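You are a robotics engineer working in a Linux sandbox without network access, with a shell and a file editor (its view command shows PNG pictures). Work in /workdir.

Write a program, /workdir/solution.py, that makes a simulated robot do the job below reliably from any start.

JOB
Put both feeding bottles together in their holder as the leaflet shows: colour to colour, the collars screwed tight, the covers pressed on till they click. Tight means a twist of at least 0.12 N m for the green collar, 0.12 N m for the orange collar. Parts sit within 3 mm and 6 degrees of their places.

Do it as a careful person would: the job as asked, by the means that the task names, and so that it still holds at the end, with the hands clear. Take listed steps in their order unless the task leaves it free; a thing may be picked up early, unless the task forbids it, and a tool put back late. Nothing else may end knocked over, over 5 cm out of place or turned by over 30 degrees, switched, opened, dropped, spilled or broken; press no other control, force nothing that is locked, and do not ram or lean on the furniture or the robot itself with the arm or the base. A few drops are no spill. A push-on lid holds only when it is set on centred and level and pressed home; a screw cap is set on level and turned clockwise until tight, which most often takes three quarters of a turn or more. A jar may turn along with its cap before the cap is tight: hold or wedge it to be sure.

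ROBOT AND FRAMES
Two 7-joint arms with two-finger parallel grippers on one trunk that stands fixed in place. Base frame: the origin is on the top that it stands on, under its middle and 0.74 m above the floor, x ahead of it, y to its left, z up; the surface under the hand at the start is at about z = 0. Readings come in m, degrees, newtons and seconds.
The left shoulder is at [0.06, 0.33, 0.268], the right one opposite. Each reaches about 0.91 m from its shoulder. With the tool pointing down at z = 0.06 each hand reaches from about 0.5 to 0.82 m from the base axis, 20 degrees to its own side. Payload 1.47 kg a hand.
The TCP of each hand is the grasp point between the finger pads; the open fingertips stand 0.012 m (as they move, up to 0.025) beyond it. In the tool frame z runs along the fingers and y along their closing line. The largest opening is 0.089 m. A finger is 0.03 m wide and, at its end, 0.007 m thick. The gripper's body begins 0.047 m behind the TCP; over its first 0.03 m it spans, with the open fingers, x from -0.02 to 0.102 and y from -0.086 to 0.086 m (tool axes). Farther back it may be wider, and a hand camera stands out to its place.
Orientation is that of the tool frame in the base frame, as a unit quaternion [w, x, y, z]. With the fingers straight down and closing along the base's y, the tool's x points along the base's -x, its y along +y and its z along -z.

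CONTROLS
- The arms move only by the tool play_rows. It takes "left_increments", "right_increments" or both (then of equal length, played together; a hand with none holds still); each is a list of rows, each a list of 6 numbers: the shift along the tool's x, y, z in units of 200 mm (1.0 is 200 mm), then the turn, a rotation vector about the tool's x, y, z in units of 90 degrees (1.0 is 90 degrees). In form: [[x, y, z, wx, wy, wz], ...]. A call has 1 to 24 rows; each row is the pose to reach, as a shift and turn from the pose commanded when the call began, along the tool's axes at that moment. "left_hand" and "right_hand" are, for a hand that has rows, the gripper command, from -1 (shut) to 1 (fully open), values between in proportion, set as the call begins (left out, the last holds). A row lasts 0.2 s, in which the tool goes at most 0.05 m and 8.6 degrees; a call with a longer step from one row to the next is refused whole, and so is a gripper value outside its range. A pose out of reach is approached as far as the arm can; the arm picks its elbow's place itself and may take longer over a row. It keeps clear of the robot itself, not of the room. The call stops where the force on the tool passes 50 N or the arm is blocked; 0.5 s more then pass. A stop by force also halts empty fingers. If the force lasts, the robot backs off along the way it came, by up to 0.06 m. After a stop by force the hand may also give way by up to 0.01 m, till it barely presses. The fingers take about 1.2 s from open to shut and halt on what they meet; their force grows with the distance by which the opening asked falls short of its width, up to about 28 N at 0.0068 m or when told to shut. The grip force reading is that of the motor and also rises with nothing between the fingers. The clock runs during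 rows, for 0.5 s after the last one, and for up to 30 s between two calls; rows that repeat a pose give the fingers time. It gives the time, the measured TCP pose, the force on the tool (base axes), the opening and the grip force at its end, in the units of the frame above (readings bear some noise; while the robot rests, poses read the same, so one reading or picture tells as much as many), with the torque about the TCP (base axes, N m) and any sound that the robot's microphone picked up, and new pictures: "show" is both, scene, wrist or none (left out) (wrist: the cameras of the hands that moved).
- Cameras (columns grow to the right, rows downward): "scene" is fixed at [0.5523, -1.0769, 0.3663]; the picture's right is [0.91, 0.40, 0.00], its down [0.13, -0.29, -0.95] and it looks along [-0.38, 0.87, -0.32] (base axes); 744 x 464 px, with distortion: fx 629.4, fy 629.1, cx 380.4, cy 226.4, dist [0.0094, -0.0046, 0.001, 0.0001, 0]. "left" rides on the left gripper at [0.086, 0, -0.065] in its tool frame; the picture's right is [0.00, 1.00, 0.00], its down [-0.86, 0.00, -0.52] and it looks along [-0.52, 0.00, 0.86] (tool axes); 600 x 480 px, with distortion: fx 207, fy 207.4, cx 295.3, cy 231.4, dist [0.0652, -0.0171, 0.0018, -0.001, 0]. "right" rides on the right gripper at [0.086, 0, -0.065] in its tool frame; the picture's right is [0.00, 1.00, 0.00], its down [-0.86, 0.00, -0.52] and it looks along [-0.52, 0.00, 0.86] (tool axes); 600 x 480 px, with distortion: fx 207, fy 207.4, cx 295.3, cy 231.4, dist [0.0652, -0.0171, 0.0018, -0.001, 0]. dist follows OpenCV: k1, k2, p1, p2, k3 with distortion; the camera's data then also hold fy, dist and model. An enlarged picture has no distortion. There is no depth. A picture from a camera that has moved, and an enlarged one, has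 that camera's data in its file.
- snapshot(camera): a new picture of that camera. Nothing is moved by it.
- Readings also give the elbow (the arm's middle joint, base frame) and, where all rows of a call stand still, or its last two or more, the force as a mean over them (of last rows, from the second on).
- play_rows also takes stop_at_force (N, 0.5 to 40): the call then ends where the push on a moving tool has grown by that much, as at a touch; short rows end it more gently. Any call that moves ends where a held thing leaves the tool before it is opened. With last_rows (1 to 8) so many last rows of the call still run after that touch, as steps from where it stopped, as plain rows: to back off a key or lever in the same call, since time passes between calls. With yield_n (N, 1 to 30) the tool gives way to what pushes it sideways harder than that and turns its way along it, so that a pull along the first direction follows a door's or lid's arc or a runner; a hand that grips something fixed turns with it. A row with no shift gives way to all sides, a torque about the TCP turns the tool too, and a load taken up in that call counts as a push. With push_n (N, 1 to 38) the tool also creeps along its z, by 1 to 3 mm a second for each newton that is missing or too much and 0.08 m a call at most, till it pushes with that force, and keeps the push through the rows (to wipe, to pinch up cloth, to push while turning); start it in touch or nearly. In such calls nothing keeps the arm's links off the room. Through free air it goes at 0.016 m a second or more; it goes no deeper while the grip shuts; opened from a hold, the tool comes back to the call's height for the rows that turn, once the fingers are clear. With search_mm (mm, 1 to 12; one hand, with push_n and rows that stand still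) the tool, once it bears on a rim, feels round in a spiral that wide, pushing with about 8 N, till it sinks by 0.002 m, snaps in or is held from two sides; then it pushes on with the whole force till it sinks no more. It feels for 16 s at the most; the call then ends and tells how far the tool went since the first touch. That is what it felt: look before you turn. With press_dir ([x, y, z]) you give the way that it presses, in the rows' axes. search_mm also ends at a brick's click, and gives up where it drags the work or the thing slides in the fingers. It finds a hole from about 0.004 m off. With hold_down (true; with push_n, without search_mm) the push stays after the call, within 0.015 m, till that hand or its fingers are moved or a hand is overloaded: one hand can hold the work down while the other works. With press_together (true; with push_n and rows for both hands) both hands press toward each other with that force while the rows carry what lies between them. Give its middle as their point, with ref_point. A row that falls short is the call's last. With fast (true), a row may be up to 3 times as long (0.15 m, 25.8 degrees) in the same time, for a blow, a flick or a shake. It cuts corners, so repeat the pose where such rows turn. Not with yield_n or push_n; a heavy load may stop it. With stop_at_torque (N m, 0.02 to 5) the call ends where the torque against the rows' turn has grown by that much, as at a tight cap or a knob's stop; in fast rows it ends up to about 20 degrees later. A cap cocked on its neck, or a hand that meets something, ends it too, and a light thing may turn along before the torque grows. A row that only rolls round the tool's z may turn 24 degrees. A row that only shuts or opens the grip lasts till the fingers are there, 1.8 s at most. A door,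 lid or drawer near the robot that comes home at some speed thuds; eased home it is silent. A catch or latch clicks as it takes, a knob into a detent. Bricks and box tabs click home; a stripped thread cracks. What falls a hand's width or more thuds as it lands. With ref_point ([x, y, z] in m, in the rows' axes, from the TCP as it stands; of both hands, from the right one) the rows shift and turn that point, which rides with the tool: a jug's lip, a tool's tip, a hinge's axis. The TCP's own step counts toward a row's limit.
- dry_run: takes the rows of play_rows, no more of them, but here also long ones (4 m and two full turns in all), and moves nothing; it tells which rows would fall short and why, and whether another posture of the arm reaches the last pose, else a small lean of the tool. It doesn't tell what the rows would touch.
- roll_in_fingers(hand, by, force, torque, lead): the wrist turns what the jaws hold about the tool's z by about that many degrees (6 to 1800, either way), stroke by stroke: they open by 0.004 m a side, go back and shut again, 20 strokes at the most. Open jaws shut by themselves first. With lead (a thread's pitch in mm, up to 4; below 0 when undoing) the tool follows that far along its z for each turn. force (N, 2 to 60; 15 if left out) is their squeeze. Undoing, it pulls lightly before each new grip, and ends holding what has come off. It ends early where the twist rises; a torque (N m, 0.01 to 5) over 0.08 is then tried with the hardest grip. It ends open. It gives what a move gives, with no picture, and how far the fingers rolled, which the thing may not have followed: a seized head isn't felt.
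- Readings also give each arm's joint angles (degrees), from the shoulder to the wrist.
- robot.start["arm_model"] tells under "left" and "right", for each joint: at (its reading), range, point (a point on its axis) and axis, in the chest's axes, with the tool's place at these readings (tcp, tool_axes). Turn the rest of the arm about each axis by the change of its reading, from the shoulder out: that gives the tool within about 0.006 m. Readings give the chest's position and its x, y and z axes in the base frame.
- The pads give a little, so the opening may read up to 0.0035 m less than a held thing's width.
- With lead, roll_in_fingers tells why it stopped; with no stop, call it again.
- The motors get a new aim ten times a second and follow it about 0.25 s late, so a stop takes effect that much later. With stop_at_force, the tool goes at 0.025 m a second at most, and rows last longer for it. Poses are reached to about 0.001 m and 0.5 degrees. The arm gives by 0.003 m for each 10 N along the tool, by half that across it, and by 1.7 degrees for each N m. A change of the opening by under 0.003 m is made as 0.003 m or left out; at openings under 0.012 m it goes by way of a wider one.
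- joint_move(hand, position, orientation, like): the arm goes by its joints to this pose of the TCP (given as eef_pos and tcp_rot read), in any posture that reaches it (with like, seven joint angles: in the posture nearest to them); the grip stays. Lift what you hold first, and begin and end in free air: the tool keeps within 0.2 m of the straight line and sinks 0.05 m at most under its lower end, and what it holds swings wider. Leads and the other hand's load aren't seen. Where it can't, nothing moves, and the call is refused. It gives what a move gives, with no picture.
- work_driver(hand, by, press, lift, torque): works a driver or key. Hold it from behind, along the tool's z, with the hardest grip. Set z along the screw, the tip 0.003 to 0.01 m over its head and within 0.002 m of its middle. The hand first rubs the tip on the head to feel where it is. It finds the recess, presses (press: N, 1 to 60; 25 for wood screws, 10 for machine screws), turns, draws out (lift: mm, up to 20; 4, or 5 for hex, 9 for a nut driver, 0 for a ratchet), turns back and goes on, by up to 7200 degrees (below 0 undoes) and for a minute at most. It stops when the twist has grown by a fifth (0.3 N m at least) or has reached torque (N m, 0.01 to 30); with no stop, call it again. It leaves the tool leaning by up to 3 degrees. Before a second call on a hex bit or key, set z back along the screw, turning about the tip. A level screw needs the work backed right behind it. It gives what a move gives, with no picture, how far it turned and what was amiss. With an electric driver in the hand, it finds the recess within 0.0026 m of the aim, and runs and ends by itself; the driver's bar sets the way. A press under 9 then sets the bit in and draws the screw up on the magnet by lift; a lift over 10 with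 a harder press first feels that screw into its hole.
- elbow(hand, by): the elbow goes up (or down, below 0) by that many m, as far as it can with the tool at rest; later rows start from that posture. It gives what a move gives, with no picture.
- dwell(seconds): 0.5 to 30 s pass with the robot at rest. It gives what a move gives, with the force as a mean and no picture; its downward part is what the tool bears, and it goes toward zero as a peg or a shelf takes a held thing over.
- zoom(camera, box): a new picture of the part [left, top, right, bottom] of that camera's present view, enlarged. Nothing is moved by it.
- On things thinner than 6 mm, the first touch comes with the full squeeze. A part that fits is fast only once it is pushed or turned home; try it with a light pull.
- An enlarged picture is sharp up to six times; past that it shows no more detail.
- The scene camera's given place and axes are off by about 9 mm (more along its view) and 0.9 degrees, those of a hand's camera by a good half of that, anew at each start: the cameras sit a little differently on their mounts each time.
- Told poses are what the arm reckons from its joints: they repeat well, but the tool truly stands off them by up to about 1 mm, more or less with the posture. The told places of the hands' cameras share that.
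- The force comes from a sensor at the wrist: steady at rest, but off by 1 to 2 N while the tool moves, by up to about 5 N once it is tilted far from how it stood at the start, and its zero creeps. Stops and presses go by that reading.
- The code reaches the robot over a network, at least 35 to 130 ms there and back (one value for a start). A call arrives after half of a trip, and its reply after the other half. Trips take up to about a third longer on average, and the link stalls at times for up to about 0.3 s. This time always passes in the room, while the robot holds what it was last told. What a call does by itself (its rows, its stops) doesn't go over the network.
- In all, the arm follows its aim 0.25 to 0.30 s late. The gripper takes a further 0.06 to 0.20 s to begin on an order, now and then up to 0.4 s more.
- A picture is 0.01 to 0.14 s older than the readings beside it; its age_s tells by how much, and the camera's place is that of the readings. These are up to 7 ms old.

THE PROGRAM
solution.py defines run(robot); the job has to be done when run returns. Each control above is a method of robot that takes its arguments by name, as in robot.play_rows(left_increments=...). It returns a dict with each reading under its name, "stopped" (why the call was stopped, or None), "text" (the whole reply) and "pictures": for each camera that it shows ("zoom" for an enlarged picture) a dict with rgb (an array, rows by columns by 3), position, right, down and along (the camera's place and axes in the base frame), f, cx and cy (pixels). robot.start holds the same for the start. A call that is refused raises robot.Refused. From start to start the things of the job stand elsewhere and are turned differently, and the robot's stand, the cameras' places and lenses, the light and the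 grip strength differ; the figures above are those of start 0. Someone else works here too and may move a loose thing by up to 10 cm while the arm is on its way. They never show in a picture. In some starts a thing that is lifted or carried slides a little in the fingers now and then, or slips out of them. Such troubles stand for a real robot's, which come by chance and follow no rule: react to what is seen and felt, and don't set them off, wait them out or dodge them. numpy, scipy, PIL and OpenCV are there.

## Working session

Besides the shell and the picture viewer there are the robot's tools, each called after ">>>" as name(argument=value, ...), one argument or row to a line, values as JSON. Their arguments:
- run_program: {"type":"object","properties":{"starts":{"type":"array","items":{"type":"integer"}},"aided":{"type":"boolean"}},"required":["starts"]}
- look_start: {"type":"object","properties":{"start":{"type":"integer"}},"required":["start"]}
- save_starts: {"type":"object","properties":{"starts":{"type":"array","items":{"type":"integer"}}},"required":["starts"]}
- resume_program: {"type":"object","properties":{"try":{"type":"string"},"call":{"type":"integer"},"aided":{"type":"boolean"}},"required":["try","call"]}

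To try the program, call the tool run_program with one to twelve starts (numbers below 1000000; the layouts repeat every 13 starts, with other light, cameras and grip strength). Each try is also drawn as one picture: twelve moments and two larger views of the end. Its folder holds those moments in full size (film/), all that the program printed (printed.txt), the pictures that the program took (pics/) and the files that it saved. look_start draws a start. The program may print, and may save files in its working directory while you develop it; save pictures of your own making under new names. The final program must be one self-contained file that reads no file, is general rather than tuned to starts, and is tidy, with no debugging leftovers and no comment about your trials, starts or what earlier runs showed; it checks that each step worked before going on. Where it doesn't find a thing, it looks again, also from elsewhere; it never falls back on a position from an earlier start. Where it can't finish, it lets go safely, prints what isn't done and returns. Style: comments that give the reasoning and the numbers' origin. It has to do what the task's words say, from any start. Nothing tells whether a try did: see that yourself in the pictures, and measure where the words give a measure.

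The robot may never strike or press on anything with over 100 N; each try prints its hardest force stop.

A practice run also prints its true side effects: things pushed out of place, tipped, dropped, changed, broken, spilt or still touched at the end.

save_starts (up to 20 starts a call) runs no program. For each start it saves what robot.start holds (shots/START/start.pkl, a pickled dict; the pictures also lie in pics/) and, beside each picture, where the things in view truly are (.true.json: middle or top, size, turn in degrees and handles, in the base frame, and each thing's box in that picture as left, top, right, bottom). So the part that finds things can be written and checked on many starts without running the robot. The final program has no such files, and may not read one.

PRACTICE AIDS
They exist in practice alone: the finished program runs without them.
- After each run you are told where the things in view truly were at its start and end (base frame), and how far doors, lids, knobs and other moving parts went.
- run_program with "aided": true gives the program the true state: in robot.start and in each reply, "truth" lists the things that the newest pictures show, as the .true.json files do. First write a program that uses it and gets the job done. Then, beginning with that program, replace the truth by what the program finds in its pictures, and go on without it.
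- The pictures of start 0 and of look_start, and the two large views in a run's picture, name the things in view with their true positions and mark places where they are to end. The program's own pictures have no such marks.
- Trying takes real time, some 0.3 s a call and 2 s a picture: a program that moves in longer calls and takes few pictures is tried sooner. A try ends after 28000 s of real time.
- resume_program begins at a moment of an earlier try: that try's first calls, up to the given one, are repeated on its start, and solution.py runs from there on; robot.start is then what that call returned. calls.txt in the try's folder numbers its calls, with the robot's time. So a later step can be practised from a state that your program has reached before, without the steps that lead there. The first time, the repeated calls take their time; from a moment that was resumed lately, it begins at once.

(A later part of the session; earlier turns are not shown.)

```bash
cd /workdir; cat src/e_room.py src/h_fasten.py src/i_run.py
```

```text
# ---------------------------------------------------------------- the things and the room they take

class Kind:
    """What all parts of one kind share. Lengths are given in mm; heights on the part count from its foot."""

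    def __init__(self, name, solid, marks, colour=None, paint=(), anchors=(), waists=(), lying=90, topples=0,
                 foot=0, seat=0, tips=0, width=0, gives=0):
        self.name, self.solid = name, solid
        self.marks = marks                          # for a bottle's colour, how it looks from above
        self.colour = colour                        # its own colour, where that is not the bottle's
        self.paint = solid.surface(paint)           # points that have that colour
        self.anchors = np.array(anchors) * MM       # heights round which it gathers
        self.waists = np.array(waists) * MM         # (height, radius) where it is taken if it has fallen, best first
        self.lying = lying                          # its tilt when it lies on its side
        self.topples = topples                      # a tilt from which it surely falls back on its foot
        self.foot = foot * MM                       # height of its foot where it waits
        self.seat = seat * MM                       # height of its foot once it is set on
        self.tips = tips * MM                       # how far down the fingertips go on it
        self.width = width * MM                     # how wide it is between the pads there
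        self.gives = gives * MM                     # a soft part is squeezed by only so much

    def hold(self, lean):
        """The tool's pose in the part's frame. When it leans, the fingertips' low corner keeps their height."""
        sine = np.sin(np.radians(lean))
        tips = pose_of([-0.018 * sine, 0, self.tips + 0.015 * abs(sine)], turn([0, lean, 0]) @ DOWN)
        return tips @ pose_of([0, 0, -fingertip(self.width - self.gives)])


def side_hold(height, radius, lean):
    """The tool's pose in the frame of a part that it takes across a waist, at any angle to its axis."""
    beyond = 0.012 if radius > 0.025 else 0.007
    return pose_of(height * UP, turn([0, lean, 0]) @ DOWN) @ pose_of((beyond - fingertip(2 * radius)) * UP)


# Seats add up from the socket's floor at 8 mm. `topples` is about half the angle at which a part balances.
SOCKETS = Kind("socket", SOCKET, lambda colour: SOCKET_MARKS)
BOTTLES = Kind("bottle", BOTTLE, lambda colour: BOTTLE_MARKS, paint=(11, 14, 77, 79), anchors=(12, 45, 78),
               waists=((60, 26.1), (30, 26.1), (105, 18)), topples=6, seat=8, tips=56, width=52.2)
VENTS = Kind("vent tube", VENT, lambda colour: VENT_MARKS, "blue", paint=(40, 70, 76, 84, 90, 96), anchors=(86,),
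             waists=((89.5, 17.5), (42, 4), (20, 4)), lying=81, foot=8, seat=32, tips=78, width=35)
TEATS = Kind("teat", TEAT, lambda colour: TEAT_MARKS, "orange", paint=(2, 6, 12, 18, 24, 36), anchors=(12,),
             waists=((2, 17.5), (38, 6.2)), lying=109, topples=32, seat=123, tips=4.2, width=26.5, gives=3.5)
COLLARS = Kind("collar", COLLAR, collar_marks, paint=(4, 9, 14, 19), anchors=(11,),
               waists=((8, 23.3),), topples=36, seat=115, tips=3, width=46.6)
COVERS = Kind("cover", COVER, cover_marks, paint=(6, 16, 26, 36, 43), anchors=(21,),
              waists=((7, 24.6),), lying=97, topples=26, seat=128, tips=3, width=49.4, gives=4)
STEPS = (BOTTLES, VENTS, TEATS, COLLARS, COVERS)
COLOURS = ("green", "orange")
RIM, COLLAR_TIGHT, COVER_HOME = 0.120, 0.110, 0.126
THREAD_PITCH, THREAD_TURNS = 0.003, 540


class Part:
    def __init__(self, kind, colour):
        self.kind, self.colour, self.solid = kind, colour, kind.solid
        self.pose = None                # None while its place is unknown or it is in the hand
        self.placed = kind is SOCKETS
        self.astray = False             # it may have fallen, so it need not be standing
        self.left_at = None             # where the hand let go of it, until it has been seen there
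        self.doubted = False            # it is set on, but has yet to be seen sitting right
        self.misses = 0                 # how often in a row the hand has failed to take it where it fell
        self.turned = 0                 # how far a collar has been screwed on
        self.clicked = False            # a cover has been heard to snap on
        self.fastened = False

    def __str__(self):
        if self.kind in (SOCKETS, VENTS, TEATS):
            return f"{self.kind.name} of the {self.colour} bottle"
        return f"{self.colour} {self.kind.name}"

    @property
    def position(self):
        return self.pose[:3, 3]

    @property
    def done(self):
        return self.fastened if self.kind in (COLLARS, COVERS) else self.placed

    @property
    def hue(self):
        return self.kind.colour or self.colour

    @property
    def visible_solid(self):
        """Socket and bottle hide the lower end of what stands in them."""
        covered = {BOTTLES: 30, VENTS: 87}
        return self.solid.upper(covered[self.kind]) if self.placed and self.kind in covered else self.solid

    def posts(self):
        """Upright cylinders (x, y, radius, top) that together contain the part."""
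        if tilt_of(self.pose) < 5:
            # None is so thin that it could slip between the points that stand for the hand.
            return [(*self.position[:2], max(r, 0.01), self.position[2] + z) for r, z in self.solid.profile[1:]]
        heights = np.linspace(0, self.solid.height, int(self.solid.height / 0.008))
        radii = self.solid.radius_at(heights) + 0.002
        return [(x, y, r, z + r) for (x, y, z), r in zip(apply(self.pose, heights[:, None] * UP), radii)]


class Pile:
    """Parts one on another, in a frame on the table under them; stands in for a Solid."""

    def __init__(self, parts):
        self.layers = [(part.visible_solid, part.position[2] * UP) for part in parts]

    def edges(self, eye):
        found = []
        for index, (solid, foot) in enumerate(self.layers):
            points, directions = solid.edges(eye - foot)
            points, free = points + foot, np.ones(len(points), bool)
            for upper, its_foot in self.layers[index + 1:]:
                free &= ~upper.hides(eye - its_foot, points - its_foot)
            found.append((points[free], directions[free]))
        return tuple(map(np.concatenate, zip(*found)))


class Room:
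    """Where everything stands, as far as it is known."""

    def __init__(self):
        self.parts = {(kind, colour): Part(kind, colour) for kind in (SOCKETS, *STEPS) for colour in COLOURS}
        self.leaflet = None
        self.pegs = []          # of the drying stand

    def standing(self, but=()):
        return [part for part in self.parts.values() if part.pose is not None and part not in but]

    def stack(self, colour):
        """The socket of that colour's bottle and what is on it, from the bottom up."""
        return [part for part in self.parts.values() if part.colour == colour and part.placed]

    def move_stack(self, colour, position):
        for part in self.stack(colour):
            part.pose = pose_of(at_height(position, 0 if part.pose is None else part.position[2]))

    def clearance(self, points, but=()):
        """How near the points come to any thing (a lower bound)."""
        posts = [post for part in self.standing(but) for post in part.posts()] + [(*BASE[:2], 0.05, 0.2)]
        posts += [(*peg[:2], radius, top) for peg in self.pegs for radius, top in ((0.008, 0.044), (0.036, 0.008))]
        sockets = [part.position for part in self.standing(but) if part.kind is SOCKETS]
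        if len(sockets) == 2:
            posts += [(*place[:2], 0.046, 0.008) for place in np.linspace(*sockets, 5)]
        posts, points = np.array(posts), points.reshape(-1, 3)
        off = np.hypot(points[:, :1] - posts[:, 0], points[:, 1:2] - posts[:, 1]) - posts[:, 2]
        nearest = np.maximum(off, points[:, 2:] - posts[:, 3]).min()
        if self.leaflet is not None:
            # The leaflet's place is known to about 8 mm across its edge and 20 mm along it.
            x, y, z = apply(np.linalg.inv(self.leaflet), points).T
            before = (LEAFLET_DEPTH * z - LEAFLET_HEIGHT * y) / np.hypot(LEAFLET_DEPTH, LEAFLET_HEIGHT)
            sides = [np.abs(x) - LEAFLET_WIDTH / 2 - 0.02, before - 0.006, y - LEAFLET_DEPTH - 0.02, z - LEAFLET_HEIGHT]
            nearest = min(nearest, np.max(sides, axis=0).min())
        return nearest

    def hides(self, eye, points, but=()):
        hidden = leaflet_hides(self.leaflet, eye, points)
        middle = points.mean(0) if len(points) else eye
        for part in self.standing(but):
            # Only a part near the line of sight is worth the test.
            if np.linalg.norm(np.cross(part.position - eye, unit(middle - eye))) < 0.09 + part.solid.height:
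                to_part = np.linalg.inv(part.pose)
                hidden |= part.solid.hides(apply(to_part, eye), apply(to_part, points))
        return hidden


# ---------------------------------------------------------------- screwing and pressing

TIGHT = 0.16            # N m: the 0.12 asked for, and a margin for the sensor
MOST_TWIST = 0.3        # a stroke ends here, to spare the thread


class Fitter(Handler):
    """Fastens the parts that have been set on."""

    def choose_sweep(self, collar, opening):
        """A hold on the collar, and the yaws between which the hand can turn it in one stroke."""
        position, but = at_height(collar.position, COLLAR_TIGHT), self.room.stack(collar.colour)
        side, options = bearing(position - BASE), []
        for lean in LEANS[:5]:
            poses = {twist: hand_at(position, side + twist, COLLARS.hold(lean)) for twist in range(-120, 121, 10)}
            free = [twist for twist, pose in poses.items()
                    if self.room.clearance(self.swept([pose, raised(pose, 0.05)], opening), but) > 0.008]
            for first, span in ((first, span) for first in free for span in (160, 120, 90, 60, 40)):
                twists = range(first, first - span - 1, -10)
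                if all(twist in free for twist in twists):
                    cramped = any(is_cramped(poses[twist]) for twist in twists)
                    merit = span - abs(2 * first - span) / 4 - 3 * lean - 150 * cramped
                    options.append((merit, lean, side + first, span, [poses[twist] for twist in twists[::2]]))
        for _, lean, first, span, poses in sorted(options, key=lambda option: -option[0])[:60]:
            way = self.route(raised(poses[0], 0.06))
            if way is not None and self.arm.reaches(way + poses):
                return COLLARS.hold(lean), first, first - span
        raise Trouble(f"no room to turn the {collar}")

    def twist(self, axis):
        """The wrist's torque about the upright line through that point; clockwise turning makes it positive."""
        state = self.arm.state
        return state["right_wrist_torque"][2] + np.cross(self.arm.pose()[:3, 3] - axis, state["right_ft_force"])[2]

    def stroke(self, axis, angle, push, opening):
        """Grips the collar, turns it clockwise while pressing it down, and lets go. Returns angle and twist."""
        self.arm.grip(0)
        start = self.arm.pose()
        about, count = pose_of(at_height(axis, 0)), min(int(np.ceil(angle / (8 if angle > 45 else 4))), 22)
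        poses = [about @ pose_of(np.zeros(3), turn(-angle * i / count * UP)) @ np.linalg.inv(about) @ start
                 for i in range(1, count + 1)]
        # Still rows come first, so that the push has built up when the turn begins.
        reply = self.arm.push_down(push, [start] * min(24 - count, 6) + poses, stop_at_torque=MOST_TWIST)
        turned, loaded = -wrap(bearing(self.arm.pose()[:3, 0]) - bearing(start[:3, 0])), self.twist(axis)
        self.arm.grip(opening)
        # After a stop the arm slackens at once, so the reading no longer shows the twist.
        return turned, MOST_TWIST if "torque grew" in (reply["stopped"] or "") else loaded - self.twist(axis)

    def screw(self, collar):
        """Only friction in the socket holds the bottle: 0.012 to 0.016 N m for each newton that presses it down."""
        opening = 2 * COLLAR.radius + 0.014
        hold, first, last = self.choose_sweep(collar, opening)
        self.travel(raised(hand_at(collar.position, first, hold), 0.06), opening)
        self.check_stack(collar.colour)
        if self.lower(hand_at(collar.position, first, hold), 0.03, 6) > 0.002:
            raise Trouble(f"the fingers met something at the {collar}")
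        # 7 N holds the bottle against the free thread's 0.03 N m; the last strokes need more.
        for push in [7] * 24 + [14, 17, 20, 14, 20]:
            left = THREAD_TURNS + 10 - collar.turned
            if push == 7 and left < 5:
                continue
            turned, twist = self.stroke(collar.position, min(first - last, left if push == 7 else 40), push, opening)
            collar.turned += turned
            foot = max(COLLARS.seat - THREAD_PITCH * collar.turned / 360, COLLAR_TIGHT)
            collar.pose = pose_of(at_height(collar.position, foot))
            if twist > TIGHT:
                break
            # The arm gave by 0.3 mm a newton, and its aim is still that much too deep.
            now, place = bearing(self.arm.pose()[:3, 0]), collar.position + 0.0003 * push * UP
            yaws = np.linspace(now, now + wrap(first - now), int(abs(wrap(first - now)) / 15) + 2)[1:]
            stopped = self.arm.play([hand_at(place, yaw, hold) for yaw in yaws], 0.07, 16, fast=True)["stopped"]
            if stopped:
                raise Trouble(stopped)
        self.arm.lift(0.065)
        if twist <= TIGHT:
            raise Trouble(f"the {collar} does not get tight")
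        collar.pose = pose_of(at_height(collar.position, COLLAR_TIGHT))
        self.check_stack(collar.colour)
        collar.fastened = True

    def press(self, cover):
        """Presses on the cover's flat top with the shut fingertips: a grip on its sides would slide."""
        but = self.room.stack(cover.colour)
        for cramped, lean in ((cramped, lean) for cramped in (False, True) for lean in LEANS):
            # A leaning hand touches with the fingertips' low corner.
            corner = pose_of([-0.013 * bool(lean), 0, -fingertip(0)])
            hold = pose_of(COVER.height * UP, turn([0, lean, 0]) @ DOWN) @ corner
            yaw = self.choose_yaw(cover.position, hold, 0.04, 0, but, 0.004, cramped)
            if yaw is not None:
                break
        else:
            raise Trouble(f"no way to press the {cover}")
        self.travel(raised(hand_at(cover.position, yaw, hold), 0.04), 0)
        self.check_stack(cover.colour)
        clicks = self.arm.clicks
        self.lower(raised(hand_at(cover.position, yaw, hold), -0.001), 0.008, 4)
        self.arm.push_down(30)
        self.arm.lift(0.055)
        cover.clicked |= self.arm.clicks > clicks
        if not cover.clicked:
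            raise Trouble(f"the {cover} did not click")
        cover.pose = pose_of(at_height(cover.position, COVER_HOME))
        self.check_stack(cover.colour)
        cover.fastened = True


# ---------------------------------------------------------------- the job

class Job(Fitter):
    def prepare(self):
        """Finds the things and calibrates the camera, looking again from elsewhere if need be."""
        self.park_left_arm()
        for attempt in range(4):
            try:
                self.look_round(12 * attempt)
                collars = [self.room.parts[COLLARS, colour] for colour in COLOURS]
                collars = [collar for collar in collars if collar.pose is not None]
                if not collars or self.room.parts[SOCKETS, "green"].pose is None:
                    raise Trouble("the holder or the collars are not to be seen")
                # The hand can circle the collar that is farthest from the arm's foot best.
                return self.calibrate_camera(max(collars, key=lambda collar: apart(collar.position, BASE)))
            except Trouble as trouble:
                last = trouble
        raise last

    def advance(self, part):
        """Does the next thing that brings the part nearer to being done."""
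        self.raise_elbow()
        if self.held:
            return self.put(part) if self.held is part and self.exact else self.set_down(self.held)
        if part.placed:
            return self.screw(part) if part.kind is COLLARS else self.press(part)
        if part.left_at is not None:
            point, part.left_at = part.left_at, None
            if not self.inspect(part, point):
                raise Trouble(f"the {part} is not where it was let go")
        if part.pose is None:
            self.search_for(part)
        if self.is_seated(part):
            part.pose, part.placed, part.doubted = pose_of(self.seat_of(part)[0]), True, True
        elif tilt_of(part.pose) == 0 and (plan := self.plan_pick(part)):
            self.pick_standing(part, plan)
        elif tilt_of(part.pose) > 0 and (grasp := self.choose_grasp(part)):
            self.pick_fallen(part, grasp)
        else:
            self.drag_out(part)

    def is_seated(self, part):
        """Whether a part has come to rest on its seat by itself."""
        half = part.solid.height / 2 * UP
        off = apply(part.pose, half) - self.seat_of(part)[0] - half
        # A collar on the neck has caught the thread and would lift the bottle; the grip that turns it squares it.
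        slant, sunk = (12, 0.007) if part.kind is COLLARS else (5, 0.0035)
        return np.hypot(off[0], off[1]) < 0.004 and -sunk < off[2] < 0.0035 and tilt_of(part.pose) < slant

    def recover(self, part, count):
        """Gets the hand clear after a step went wrong, and looks at how things stand now."""
        self.arm.call("dwell", seconds=1.5)     # time for the fingers to close in if they are empty
        if self.held and self.arm.holds():
            self.exact &= abs(self.arm.opening - self.width) < 0.005
            if not self.exact and count < 3:
                return
        else:
            if self.arm.holds():
                self.arm.grip(min(self.arm.opening + 0.014, OPEN))
            if self.held:
                self.held.astray, self.held = True, None
            if not part.placed and (part.astray or count > 1):
                part.pose, part.astray = None, True
        if part.left_at is None:
            self.look_round(10 * (count % 3))
            if self.held and not self.holder_seen:
                # The part in the hand covers much of each picture.
                self.set_down(self.held)
                self.look_round()

    def due(self, colours):
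        """The first part in the leaflet's order that is not done, or None."""
        parts = (self.room.parts[kind, colour] for kind in STEPS for colour in colours)
        return next((part for part in parts if not part.done), None)

    def work(self):
        """Goes through the leaflet's steps. A bottle that cannot be finished does not hold up the other."""
        colours, steps, troubles, trouble = list(COLOURS), Counter(), Counter(), None
        while part := self.due(colours):
            steps[part] += 1
            try:
                if trouble:
                    self.recover(part, troubles[part])
                else:
                    self.advance(part)
                trouble = None
            except Trouble as new:
                trouble = str(new)
                troubles[part] += 1
                self.snags.append(self.arm.pose())
            # A part takes three steps at the most, and some six more each time it falls.
            if steps[part] > 36 and not part.done:
                print(f"Giving up on the {part}: {trouble or 'it cannot be brought upright'}.")
                colours.remove(part.colour)

    def withdraw(self):
        """Leaves nothing in the hand, and takes the hand clear."""
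        for attempt in range(3):
            try:
                if self.held and attempt < 2:
                    self.set_down(self.held)
                elif self.held:
                    # With no free spot to be had, the part is let go where it first touches down.
                    self.lower(raised(self.arm.pose(), 0.03 - self.arm.pose()[2, 3]), 1, 4)
                    self.let_go(0.024, 0.1)
                return self.go_home()
            except Trouble:
                self.held = self.held if self.arm.holds() else None


def run(robot):
    job = Job(robot)
    try:
        job.prepare()
        job.work()
    except Trouble as trouble:
        print(f"Cannot begin: {trouble}.")
    job.withdraw()
    undone = [str(part) for part in job.room.parts.values() if not part.done]
    print("Not done: " + ", ".join(undone) + "." if undone else "Both bottles are put together.")
```

```bash
cd /workdir; cat src/f_look.py
```

```text
# ---------------------------------------------------------------- getting about and looking

HOVER = 0.15                            # TCP height at which the fingertips pass over a standing bottle
LEANS = (0, 5, 10, 15, 20, 26, 32)      # close to its own foot the arm reaches only with the hand leaning outward
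# Where the camera looks the table over from: distance and direction from the arm's foot, and height.
# The round ends out in front, from where the arm gets everywhere.
LOOKOUTS = ((0.38, -25, 0.30), (0.28, 55, 0.30), (0.22, 90, 0.24), (0.20, 130, 0.22), (0.30, 15, 0.30))
SEEN = 0.3                              # edge score that shows a part to be there: it earns about 0.6, clutter 0.15


def lookout(radius, side, z):
    return hand_at(BASE + radius * heading(side) + z * UP, side, pose_of(np.zeros(3), DOWN))


class Scout:
    """Takes the hand about without touching anything, and keeps track of where things are."""

    def __init__(self, robot):
        self.arm, self.room = Arm(robot), Room()
        self.survey = None      # the latest wide pictures
        self.holder_seen = False    # whether they showed the holder
        self.held = None        # the part in the hand
        self.hold = None        # the tool's pose in that part's frame
        self.snags = []         # the tool's poses where steps went wrong; the next try goes another way if it can

    def swept(self, poses, opening, load=None):
        """Points of hand and wrist at these poses, and of a load given by its points in the tool frame."""
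        points = hand_points(opening) if load is None else np.r_[hand_points(opening), load]
        wrist = 0.055 * np.r_[np.eye(3), -np.eye(3)]
        return np.array([np.r_[apply(pose, points), wrist_centre(pose) + wrist] for pose in poses])

    def route(self, goal):
        """The lowest way to the goal that passes well over everything, or None."""
        start = self.arm.pose()
        load = apply(np.linalg.inv(self.hold), self.held.solid.skin) if self.held else None
        for z in np.arange(max(min(start[2, 3], goal[2, 3]), HOVER), 0.5, 0.025):
            up, over = at_least(start, z), at_least(goal, z)
            across = arc(up, over)
            points = self.swept([up] + in_steps(up, across, 0.015, 8), self.arm.opening, load)
            # Even where nothing is known to stand, someone may have put a bottle by now.
            lowest = BOTTLE.height + 0.008 if self.held and apart(start[:3, 3], goal[:3, 3]) > 0.03 else 0.02
            if self.room.clearance(points) > 0.015 and points[..., 2].min() > lowest:
                return [up] * bool(z > start[2, 3]) + across + [goal] * bool(z > goal[2, 3])
        return None

    def travel(self, goal, opening=None):
        way = self.route(goal)
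        if way is None:
            raise Trouble("no free way for the arm")
        if self.held:
            # A part is drawn out of where it stands gently, and is well clear before the way bends.
            way = in_steps(self.arm.pose(), way[:1], 0.025, 8) + way
        self.arm.move(way, opening, fast=self.held is None)

    def cost_of(self, pose, rise, opening, sight, but, margin=0.005):
        """How awkward it is to come straight down to this pose and see that point from it; None if too tight."""
        poses = [raised(pose, z) for z in np.linspace(0, rise, int(rise / 0.015) + 2)]
        twist = wrap(bearing(pose[:3, 0]) - bearing(pose[:3, 3] - BASE))
        points = self.swept(poses, opening)
        if abs(twist) > 160 or points[..., 2].min() < 0.0015:
            return None
        free = self.room.clearance(points, but)
        if free < margin:
            return None
        ring = np.array([sight + 0.02 * heading(a) for a in range(0, 360, 45)])
        blind = np.mean([self.room.hides((p @ MOUNT)[:3, 3], ring, but) for p in (poses[0], poses[-1])])
        swing = abs(wrap(bearing(pose[:3, 0]) - bearing(self.arm.pose()[:3, 0])))
        cramped = ramp(min(map(elbow_room, poses)), 0.06, 0)
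        snags = sum(apart(snag[:3, 3], pose[:3, 3]) < 0.02 and np.linalg.norm(difference(snag, pose)[1]) < 20
                    for snag in self.snags)
        twisted = abs(twist) / 100 + 3 * ramp(abs(twist), 120, 160)     # the last joint ends at 175 degrees
        return twisted + swing / 400 + 4 * ramp(free, 0.02, 0) + 4 * blind + 4 * cramped + 3 * snags

    def can_reach(self, pose, rise):
        way = self.route(raised(pose, rise))
        # A little more reach toward the arm's foot is asked for, to leave room for corrections.
        nearer = pose_of(0.005 * unit(at_height(BASE - pose[:3, 3], 0))) @ pose
        return way is not None and self.arm.reaches(way + [pose, nearer])

    def choose_yaw(self, position, hold, rise, opening, but, margin=0.005, cramped=False):
        """The best way to turn the hand for working straight down onto a place, or None."""
        side, options = bearing(position - BASE), []
        for yaw in side + np.arange(-150, 151, 15):
            pose = hand_at(position, yaw, hold)
            if cramped or not is_cramped(pose):
                cost = self.cost_of(pose, rise, opening, position + 0.02 * UP, but, margin)
                options += [(cost, yaw)] * (cost is not None)
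        # Reach is best with the camera's side outward, so the least twisted of all is always among those tried.
        options = sorted(options)[:5] + sorted(sorted(options)[5:], key=lambda option: abs(option[1] - side))[:2]
        return next((yaw for _, yaw in options if self.can_reach(hand_at(position, yaw, hold), rise)), None)

    def go_home(self):
        """Up, and by the joints into the plain elbow-up posture from which everything is reached best."""
        # Right beside its foot the arm cannot rise straight, and first backs out along the fingers.
        starts = [self.arm.pose() @ pose_of(-back * UP) for back in (0, 0.04, 0.08)]
        start = next((pose for pose in starts if pose[2, 3] > 0.18 or self.arm.reaches([pose, at_least(pose, 0.18)])),
                     starts[0])
        self.arm.play([start, at_least(start, 0.34)])
        home = lookout(0.36, -25, 0.36)
        x, y, z, w = Rotation.from_matrix(home[:3, :3]).as_quat()
        self.arm.call("joint_move", hand="right", position=home[:3, 3].tolist(), orientation=[w, x, y, z],
                      like=[-25, -20, 0, 120, 0, 80, 0])

    def raise_elbow(self):
        """Near its foot the arm swings the elbow aside and leaves it there; upright it is at about 0.56 m."""
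        if self.arm.state["right_elbow"][2] < 0.5:
            self.arm.call("elbow", hand="right", by=0.2)

    def park_left_arm(self):
        """Up over the leaflet and off to its own side."""
        start = self.arm.pose("left")
        way = [raised(start, 0.42 - start[2, 3]), pose_of([0.36, 0.36, 0.42], start[:3, :3])]
        self.arm.call("play_rows", left_increments=self.arm.rows(in_steps(start, way, 0.048, 8)[:24], "left"))

    # ------------------------------------------------------------ the whole table

    def look_round(self, aside=0):
        """Wide pictures from all the lookouts; `aside` shifts them, for a second opinion."""
        self.go_home()
        views = []
        for radius, side, z in LOOKOUTS:
            try:
                self.travel(lookout(radius + aside / 400, side - aside, z), None if self.held else OPEN)
            except Dropped:
                raise
            except Trouble:
                pass    # a picture from wherever the hand got to serves too
            views.append(self.past_load(self.arm.look()))
        self.find_all(views)

    def find_all(self, views):
        """Confirms each thing where it was, and searches the table for those that are not there."""
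        room, table = self.room, table_colour(views)
        room.leaflet = Survey(views, table).leaflet()
        self.survey = survey = Survey(views, table, lambda eye, points: leaflet_hides(room.leaflet, eye, points))
        allowed = near_the_arm()

        def claim(position, radius):
            allowed[np.linalg.norm(GRID - position[:2], axis=-1) < radius + 0.012] = False

        def search(part, foot, within=True):
            found = survey.candidates(part.visible_solid, part.kind.marks(part.colour), foot, allowed & within, 5)
            return [item for item in found if item[0] > 0.08]

        def still_there(part):
            near = survey.nearest_views(part.position + part.solid.height * UP)
            hidden = self.hider(room.stack(part.colour) if part.placed else [part])
            return fit_standing(near, part.visible_solid, part.position, 0.004, hidden)[1] > SEEN

        def places_of(stack):
            # A stack is confirmed by its socket or bottle, and found anew by what is on top of it.
            socket, top = stack[0], stack[-1]
            if socket.pose is None:
                return search(top, 0)
            if any(map(still_there, stack[:2])):
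                return [(1, socket.position)]
            # Someone may shift the holder by 0.1 m and turn it, but it does not get farther.
            return search(top, top.position[2], np.linalg.norm(GRID - socket.position[:2], axis=-1) < 0.15)

        stacks = [room.stack(colour) for colour in COLOURS]
        green, orange = map(places_of, stacks)
        # Green is on the left for one who faces the leaflet.
        pairs = [(a[0] + b[0], a[1], b[1]) for a in green for b in orange
                 if abs(apart(a[1], b[1]) - SOCKET_PITCH) < 0.012
                 and (len(stacks[0]) > 1 or (b[1] - a[1]) @ room.leaflet[:3, 0] > 0)]
        for colour, position in zip(COLOURS, max(pairs, key=lambda pair: pair[0])[1:] if pairs else ()):
            room.move_stack(colour, position)
        self.holder_seen = bool(pairs) or any(merit == 1 for merit, _ in green + orange)
        for part in room.standing():
            if part.placed or still_there(part):
                claim(part.position, part.solid.radius)
            else:
                part.pose = None
        # The most telling looks come first, so that their places are not offered to the others.
        for kind in (COLLARS, VENTS, BOTTLES, COVERS, TEATS):
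            sought = [part for part in (room.parts[kind, colour] for colour in COLOURS)
                      if part.pose is None and not (part.placed or part.astray or part is self.held)]
            for part in sought:
                for _, position in search(part, kind.foot)[:1]:
                    part.pose = pose_of(position)
                    claim(position, part.solid.radius)
            places = [part.position for part in sought if part.pose is not None]
            if len(places) == 2 and kind in (BOTTLES, VENTS, TEATS):
                # Bottles are told apart by their bands; of two like parts each goes to the socket on its side.
                greenness = survey.greenness if kind is BOTTLES else lambda place: -place @ room.leaflet[:3, 0]
                if greenness(places[0]) < greenness(places[1]):
                    sought[0].pose, sought[1].pose = sought[1].pose, sought[0].pose
            if places and kind is VENTS:
                room.pegs = places if len(places) == 2 else room.pegs + places

    # ------------------------------------------------------------ single things

    def look_from(self, poses, point, size, but=()):
        """An enlarged picture of the point from the first of the poses that is free and has it in sight, or None."""
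        ring = point + np.array([0.02 * heading(a) for a in range(0, 360, 45)])
        for pose in poses:
            column = self.swept([raised(pose, z) for z in (0, 0.03, 0.06, 0.09)], OPEN)
            if self.room.clearance(column, but) > 0.02 and self.room.hides((pose @ MOUNT)[:3, 3], ring, but).mean() < 0.3:
                way = self.route(pose)
                if way is not None and self.arm.reaches(way):
                    self.arm.move(way, OPEN, fast=True)
                    return self.arm.look_closely(point, size)
        return None

    def calibrate_camera(self, collar):
        """Looks at a collar from all round and from near and far: only the camera's true place explains it all."""
        side, views = bearing(collar.position - BASE), []
        for twist, offset in ((110, (-0.05, 0.06, 0.22)), (110, (0, 0, 0.08)), (0, (-0.04, -0.06, 0.15)),
                              (0, (0, 0, 0.07)), (-110, (0, 0, 0.08)), (-110, (0.02, 0.03, 0.22))):
            poses = [raised(hand_at(collar.position, side + twist + more, pose_of(offset, DOWN)), higher)
                     for higher in (0, 0.07) for more in (0, 25, -25, 45, -45)]
            views.append(self.look_from(poses, collar.position + 0.011 * UP, 0.1, [collar]))
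        views = [view for view in views if view is not None]
        error, scores = calibrate(views, COLLAR, collar.position) if len(views) >= 4 else (None, [0])
        # From so near a collar earns 0.7. If it was moved between the pictures, some of them do not fit.
        if min(scores) < 0.55:
            raise Trouble("the camera could not be calibrated")
        self.arm.camera_error = error
        for view in self.survey.views:
            view.error = error
        for part in self.room.standing():
            part.pose = None
        self.find_all(self.survey.views)

    def hider(self, but):
        """A test for what the things in the room, but for these, hide from the camera."""
        return lambda eye, points: self.room.hides(eye, points, but)

    def past_load(self, view):
        """The view, told where the part in the hand covers it."""
        if self.held:
            view.load = self.held.solid, self.hold @ np.linalg.inv(view.tool)
        return view

    def look_at(self, part, reach):
        """An enlarged picture of an upright part, with room round it for it to be off by that reach."""
        solid = part.visible_solid
        low = max(solid.above, 0)
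        size = max(2 * solid.radius, solid.height - low) + 2 * reach + 0.015
        return self.past_load(self.arm.look_closely(part.position + (low + solid.height) / 2 * UP, size))

    def measure(self, part, reach=0.012):
        """Looks closely at a part that stands by itself, and corrects its place."""
        position, score = fit_standing([self.look_at(part, reach)], part.solid, part.position, reach, self.hider([part]))
        if score < SEEN:
            raise Trouble(f"the {part} is not where it was")
        part.pose = pose_of(position)

    def check_stack(self, colour):
        """Looks closely at a stack, corrects its place and makes sure that the part on top sits right."""
        stack = self.room.stack(colour)
        top, hidden = stack[-1], self.hider(stack)
        views = [self.look_at(top, 0.012)]

        def locate(parts):
            # A bottle has play in its socket, so under one the socket does not count.
            position, score = fit_standing(views, Pile(parts[1:] or parts), at_height(top.position, 0), 0.012, hidden)
            if score > SEEN:
                self.room.move_stack(colour, position)
            return score > SEEN

        if locate(stack):
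            position, score = fit_standing(views, top.visible_solid, top.position, 0.002, hidden)
            if score > SEEN and apart(position, top.position) < 0.0025:
                top.doubted = False
                return
        in_place = len(stack) > 1 and locate(stack[:-1])
        # A part that has been seen to sit right is given up only on a second look, and none with the holder astray.
        if top.doubted and len(stack) > 1 and (in_place or self.holder_seen):
            top.left_at = apply(top.pose, top.kind.anchors[-1] * UP) if in_place else None
            top.pose, top.placed, top.fastened, top.astray = None, False, False, True
        top.doubted = True
        raise Trouble(f"the {top} does not sit right" if in_place else f"the {top} is not where it was")

    def own_colour(self, part, view, point):
        """How surely each pixel has the part's colour, and how far the pixel counts."""
        colour = colour_maps(view, self.survey.table)[part.hue]
        if part.kind is BOTTLES:
            # Its bands are thin, so they are widened by 4 mm.
            colour = cv2.dilate(colour, np.ones((2 * round(0.004 * view.pixels_per_metre(point)) + 1,) * 2, np.uint8))
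        others = [apply(other.pose, other.solid.skin) for other in self.room.standing([part])
                  if other.hue == part.hue and other.kind in STEPS[1:]]
        # A burnt-out pixel cannot speak against the colour, nor one on another such part for it.
        return colour, np.maximum(colour, view.rgb.max(-1) < 250) * ~covered(view, others)

    def recognise(self, part, views, point):
        """The pose and edge score of a part that the enlarged pictures show near that point."""
        kind, hidden = part.kind, self.hider([part] + self.room.stack(part.colour))
        maps = [self.own_colour(part, view, point) for view in views]

        def is_coloured(pose):
            points, found, free = apply(pose, kind.paint), 0, 0
            for view, (colour, unclaimed) in zip(views, maps):
                pixels = view.project(points)[None]
                counts = sample(unclaimed, pixels)[0] * view.sees(points)
                found, free = found + counts @ sample(colour, pixels)[0], free + counts.sum()
            # Gloss and the part's own far side take away about half of it.
            return found / max(free, len(points) / 3) > 0.3

        pose, score = fit_any_pose(views, kind, point, is_coloured, hidden)
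        if pose is not None:
            # The point may have been well off, so the search is made once more round what was found.
            anchors = apply(pose, kind.anchors[:, None] * UP)
            nearest = anchors[np.linalg.norm(anchors - point, axis=1).argmin()]
            if np.linalg.norm(nearest - point) > 0.009 and score < 0.6:
                pose, score = max((pose, score), fit_any_pose(views, kind, nearest, is_coloured, hidden),
                                  key=lambda fit: fit[1])
        return pose, score

    def inspect(self, part, point):
        """Finds how a part lies near that point, from two sides. Returns whether it is there."""
        side = bearing(point - BASE)
        # The camera needs no place right over the part, and the arm is cramped near its foot.
        over = BASE + max(apart(point, BASE), 0.2) * heading(side) + max(point[2] + 0.16, 0.2) * UP
        under = [other for other in self.room.standing() if apart(other.position, point) < 0.03 and other.placed]
        views = []
        for twists in ((70, 110, 40, 150, 20), (-70, -110, -40, -150, -20), (0,)):
            poses = [hand_at(over, side + twist, pose_of(higher * UP, DOWN)) for higher in (0, 0.08) for twist in twists]
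            view = self.look_from(poses, point, 1.5 * part.solid.height + 0.06, under) if len(views) < 2 else None
            views += [view] * (view is not None)
        pose, score = self.recognise(part, views, point) if views else (None, 0)
        if score < SEEN + 0.05:
            return False
        if tilt_of(pose) < 5:
            # Upright: on the table unless it is clearly higher.
            middle = apply(pose, part.solid.height / 2 * UP) - part.solid.height / 2 * UP
            pose = pose_of(middle if middle[2] > 0.004 else at_height(middle, 0))
        part.pose = pose
        return True

    def likely_places(self, part):
        """Where the latest wide pictures show the part's colour with the bare table behind it."""
        top = self.survey.table_top()

        def hidden(eye, points):
            # The floor is orange too, and the leaflet shows all the parts in their colours.
            ground = eye + (points - eye) * (eye[2] / np.maximum(eye[2] - points[..., 2:], 0.01))
            return leaflet_hides(self.room.leaflet, eye, ground) | ~top[cell_of(ground)]

        maps = [np.multiply(*self.own_colour(part, view, at_height(view.camera[:3, 3], 0))) for view in self.survey.views]
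        return Survey(self.survey.views, self.survey.table, hidden).patches(maps)

    def search_for(self, part):
        """Finds a part that may lie anywhere and any way round."""
        # On its own stack it is hard to make out from afar, so that place is always looked at.
        seat = at_height(self.room.stack(part.colour)[0].position, part.kind.seat + part.kind.anchors[-1])
        places = [place for place in self.likely_places(part) if np.linalg.norm(place - seat) > 0.03]
        if not any(self.inspect(part, place) for place in places[:1] + [seat] + places[1:]):
            raise Trouble(f"the {part} is nowhere to be seen")
```

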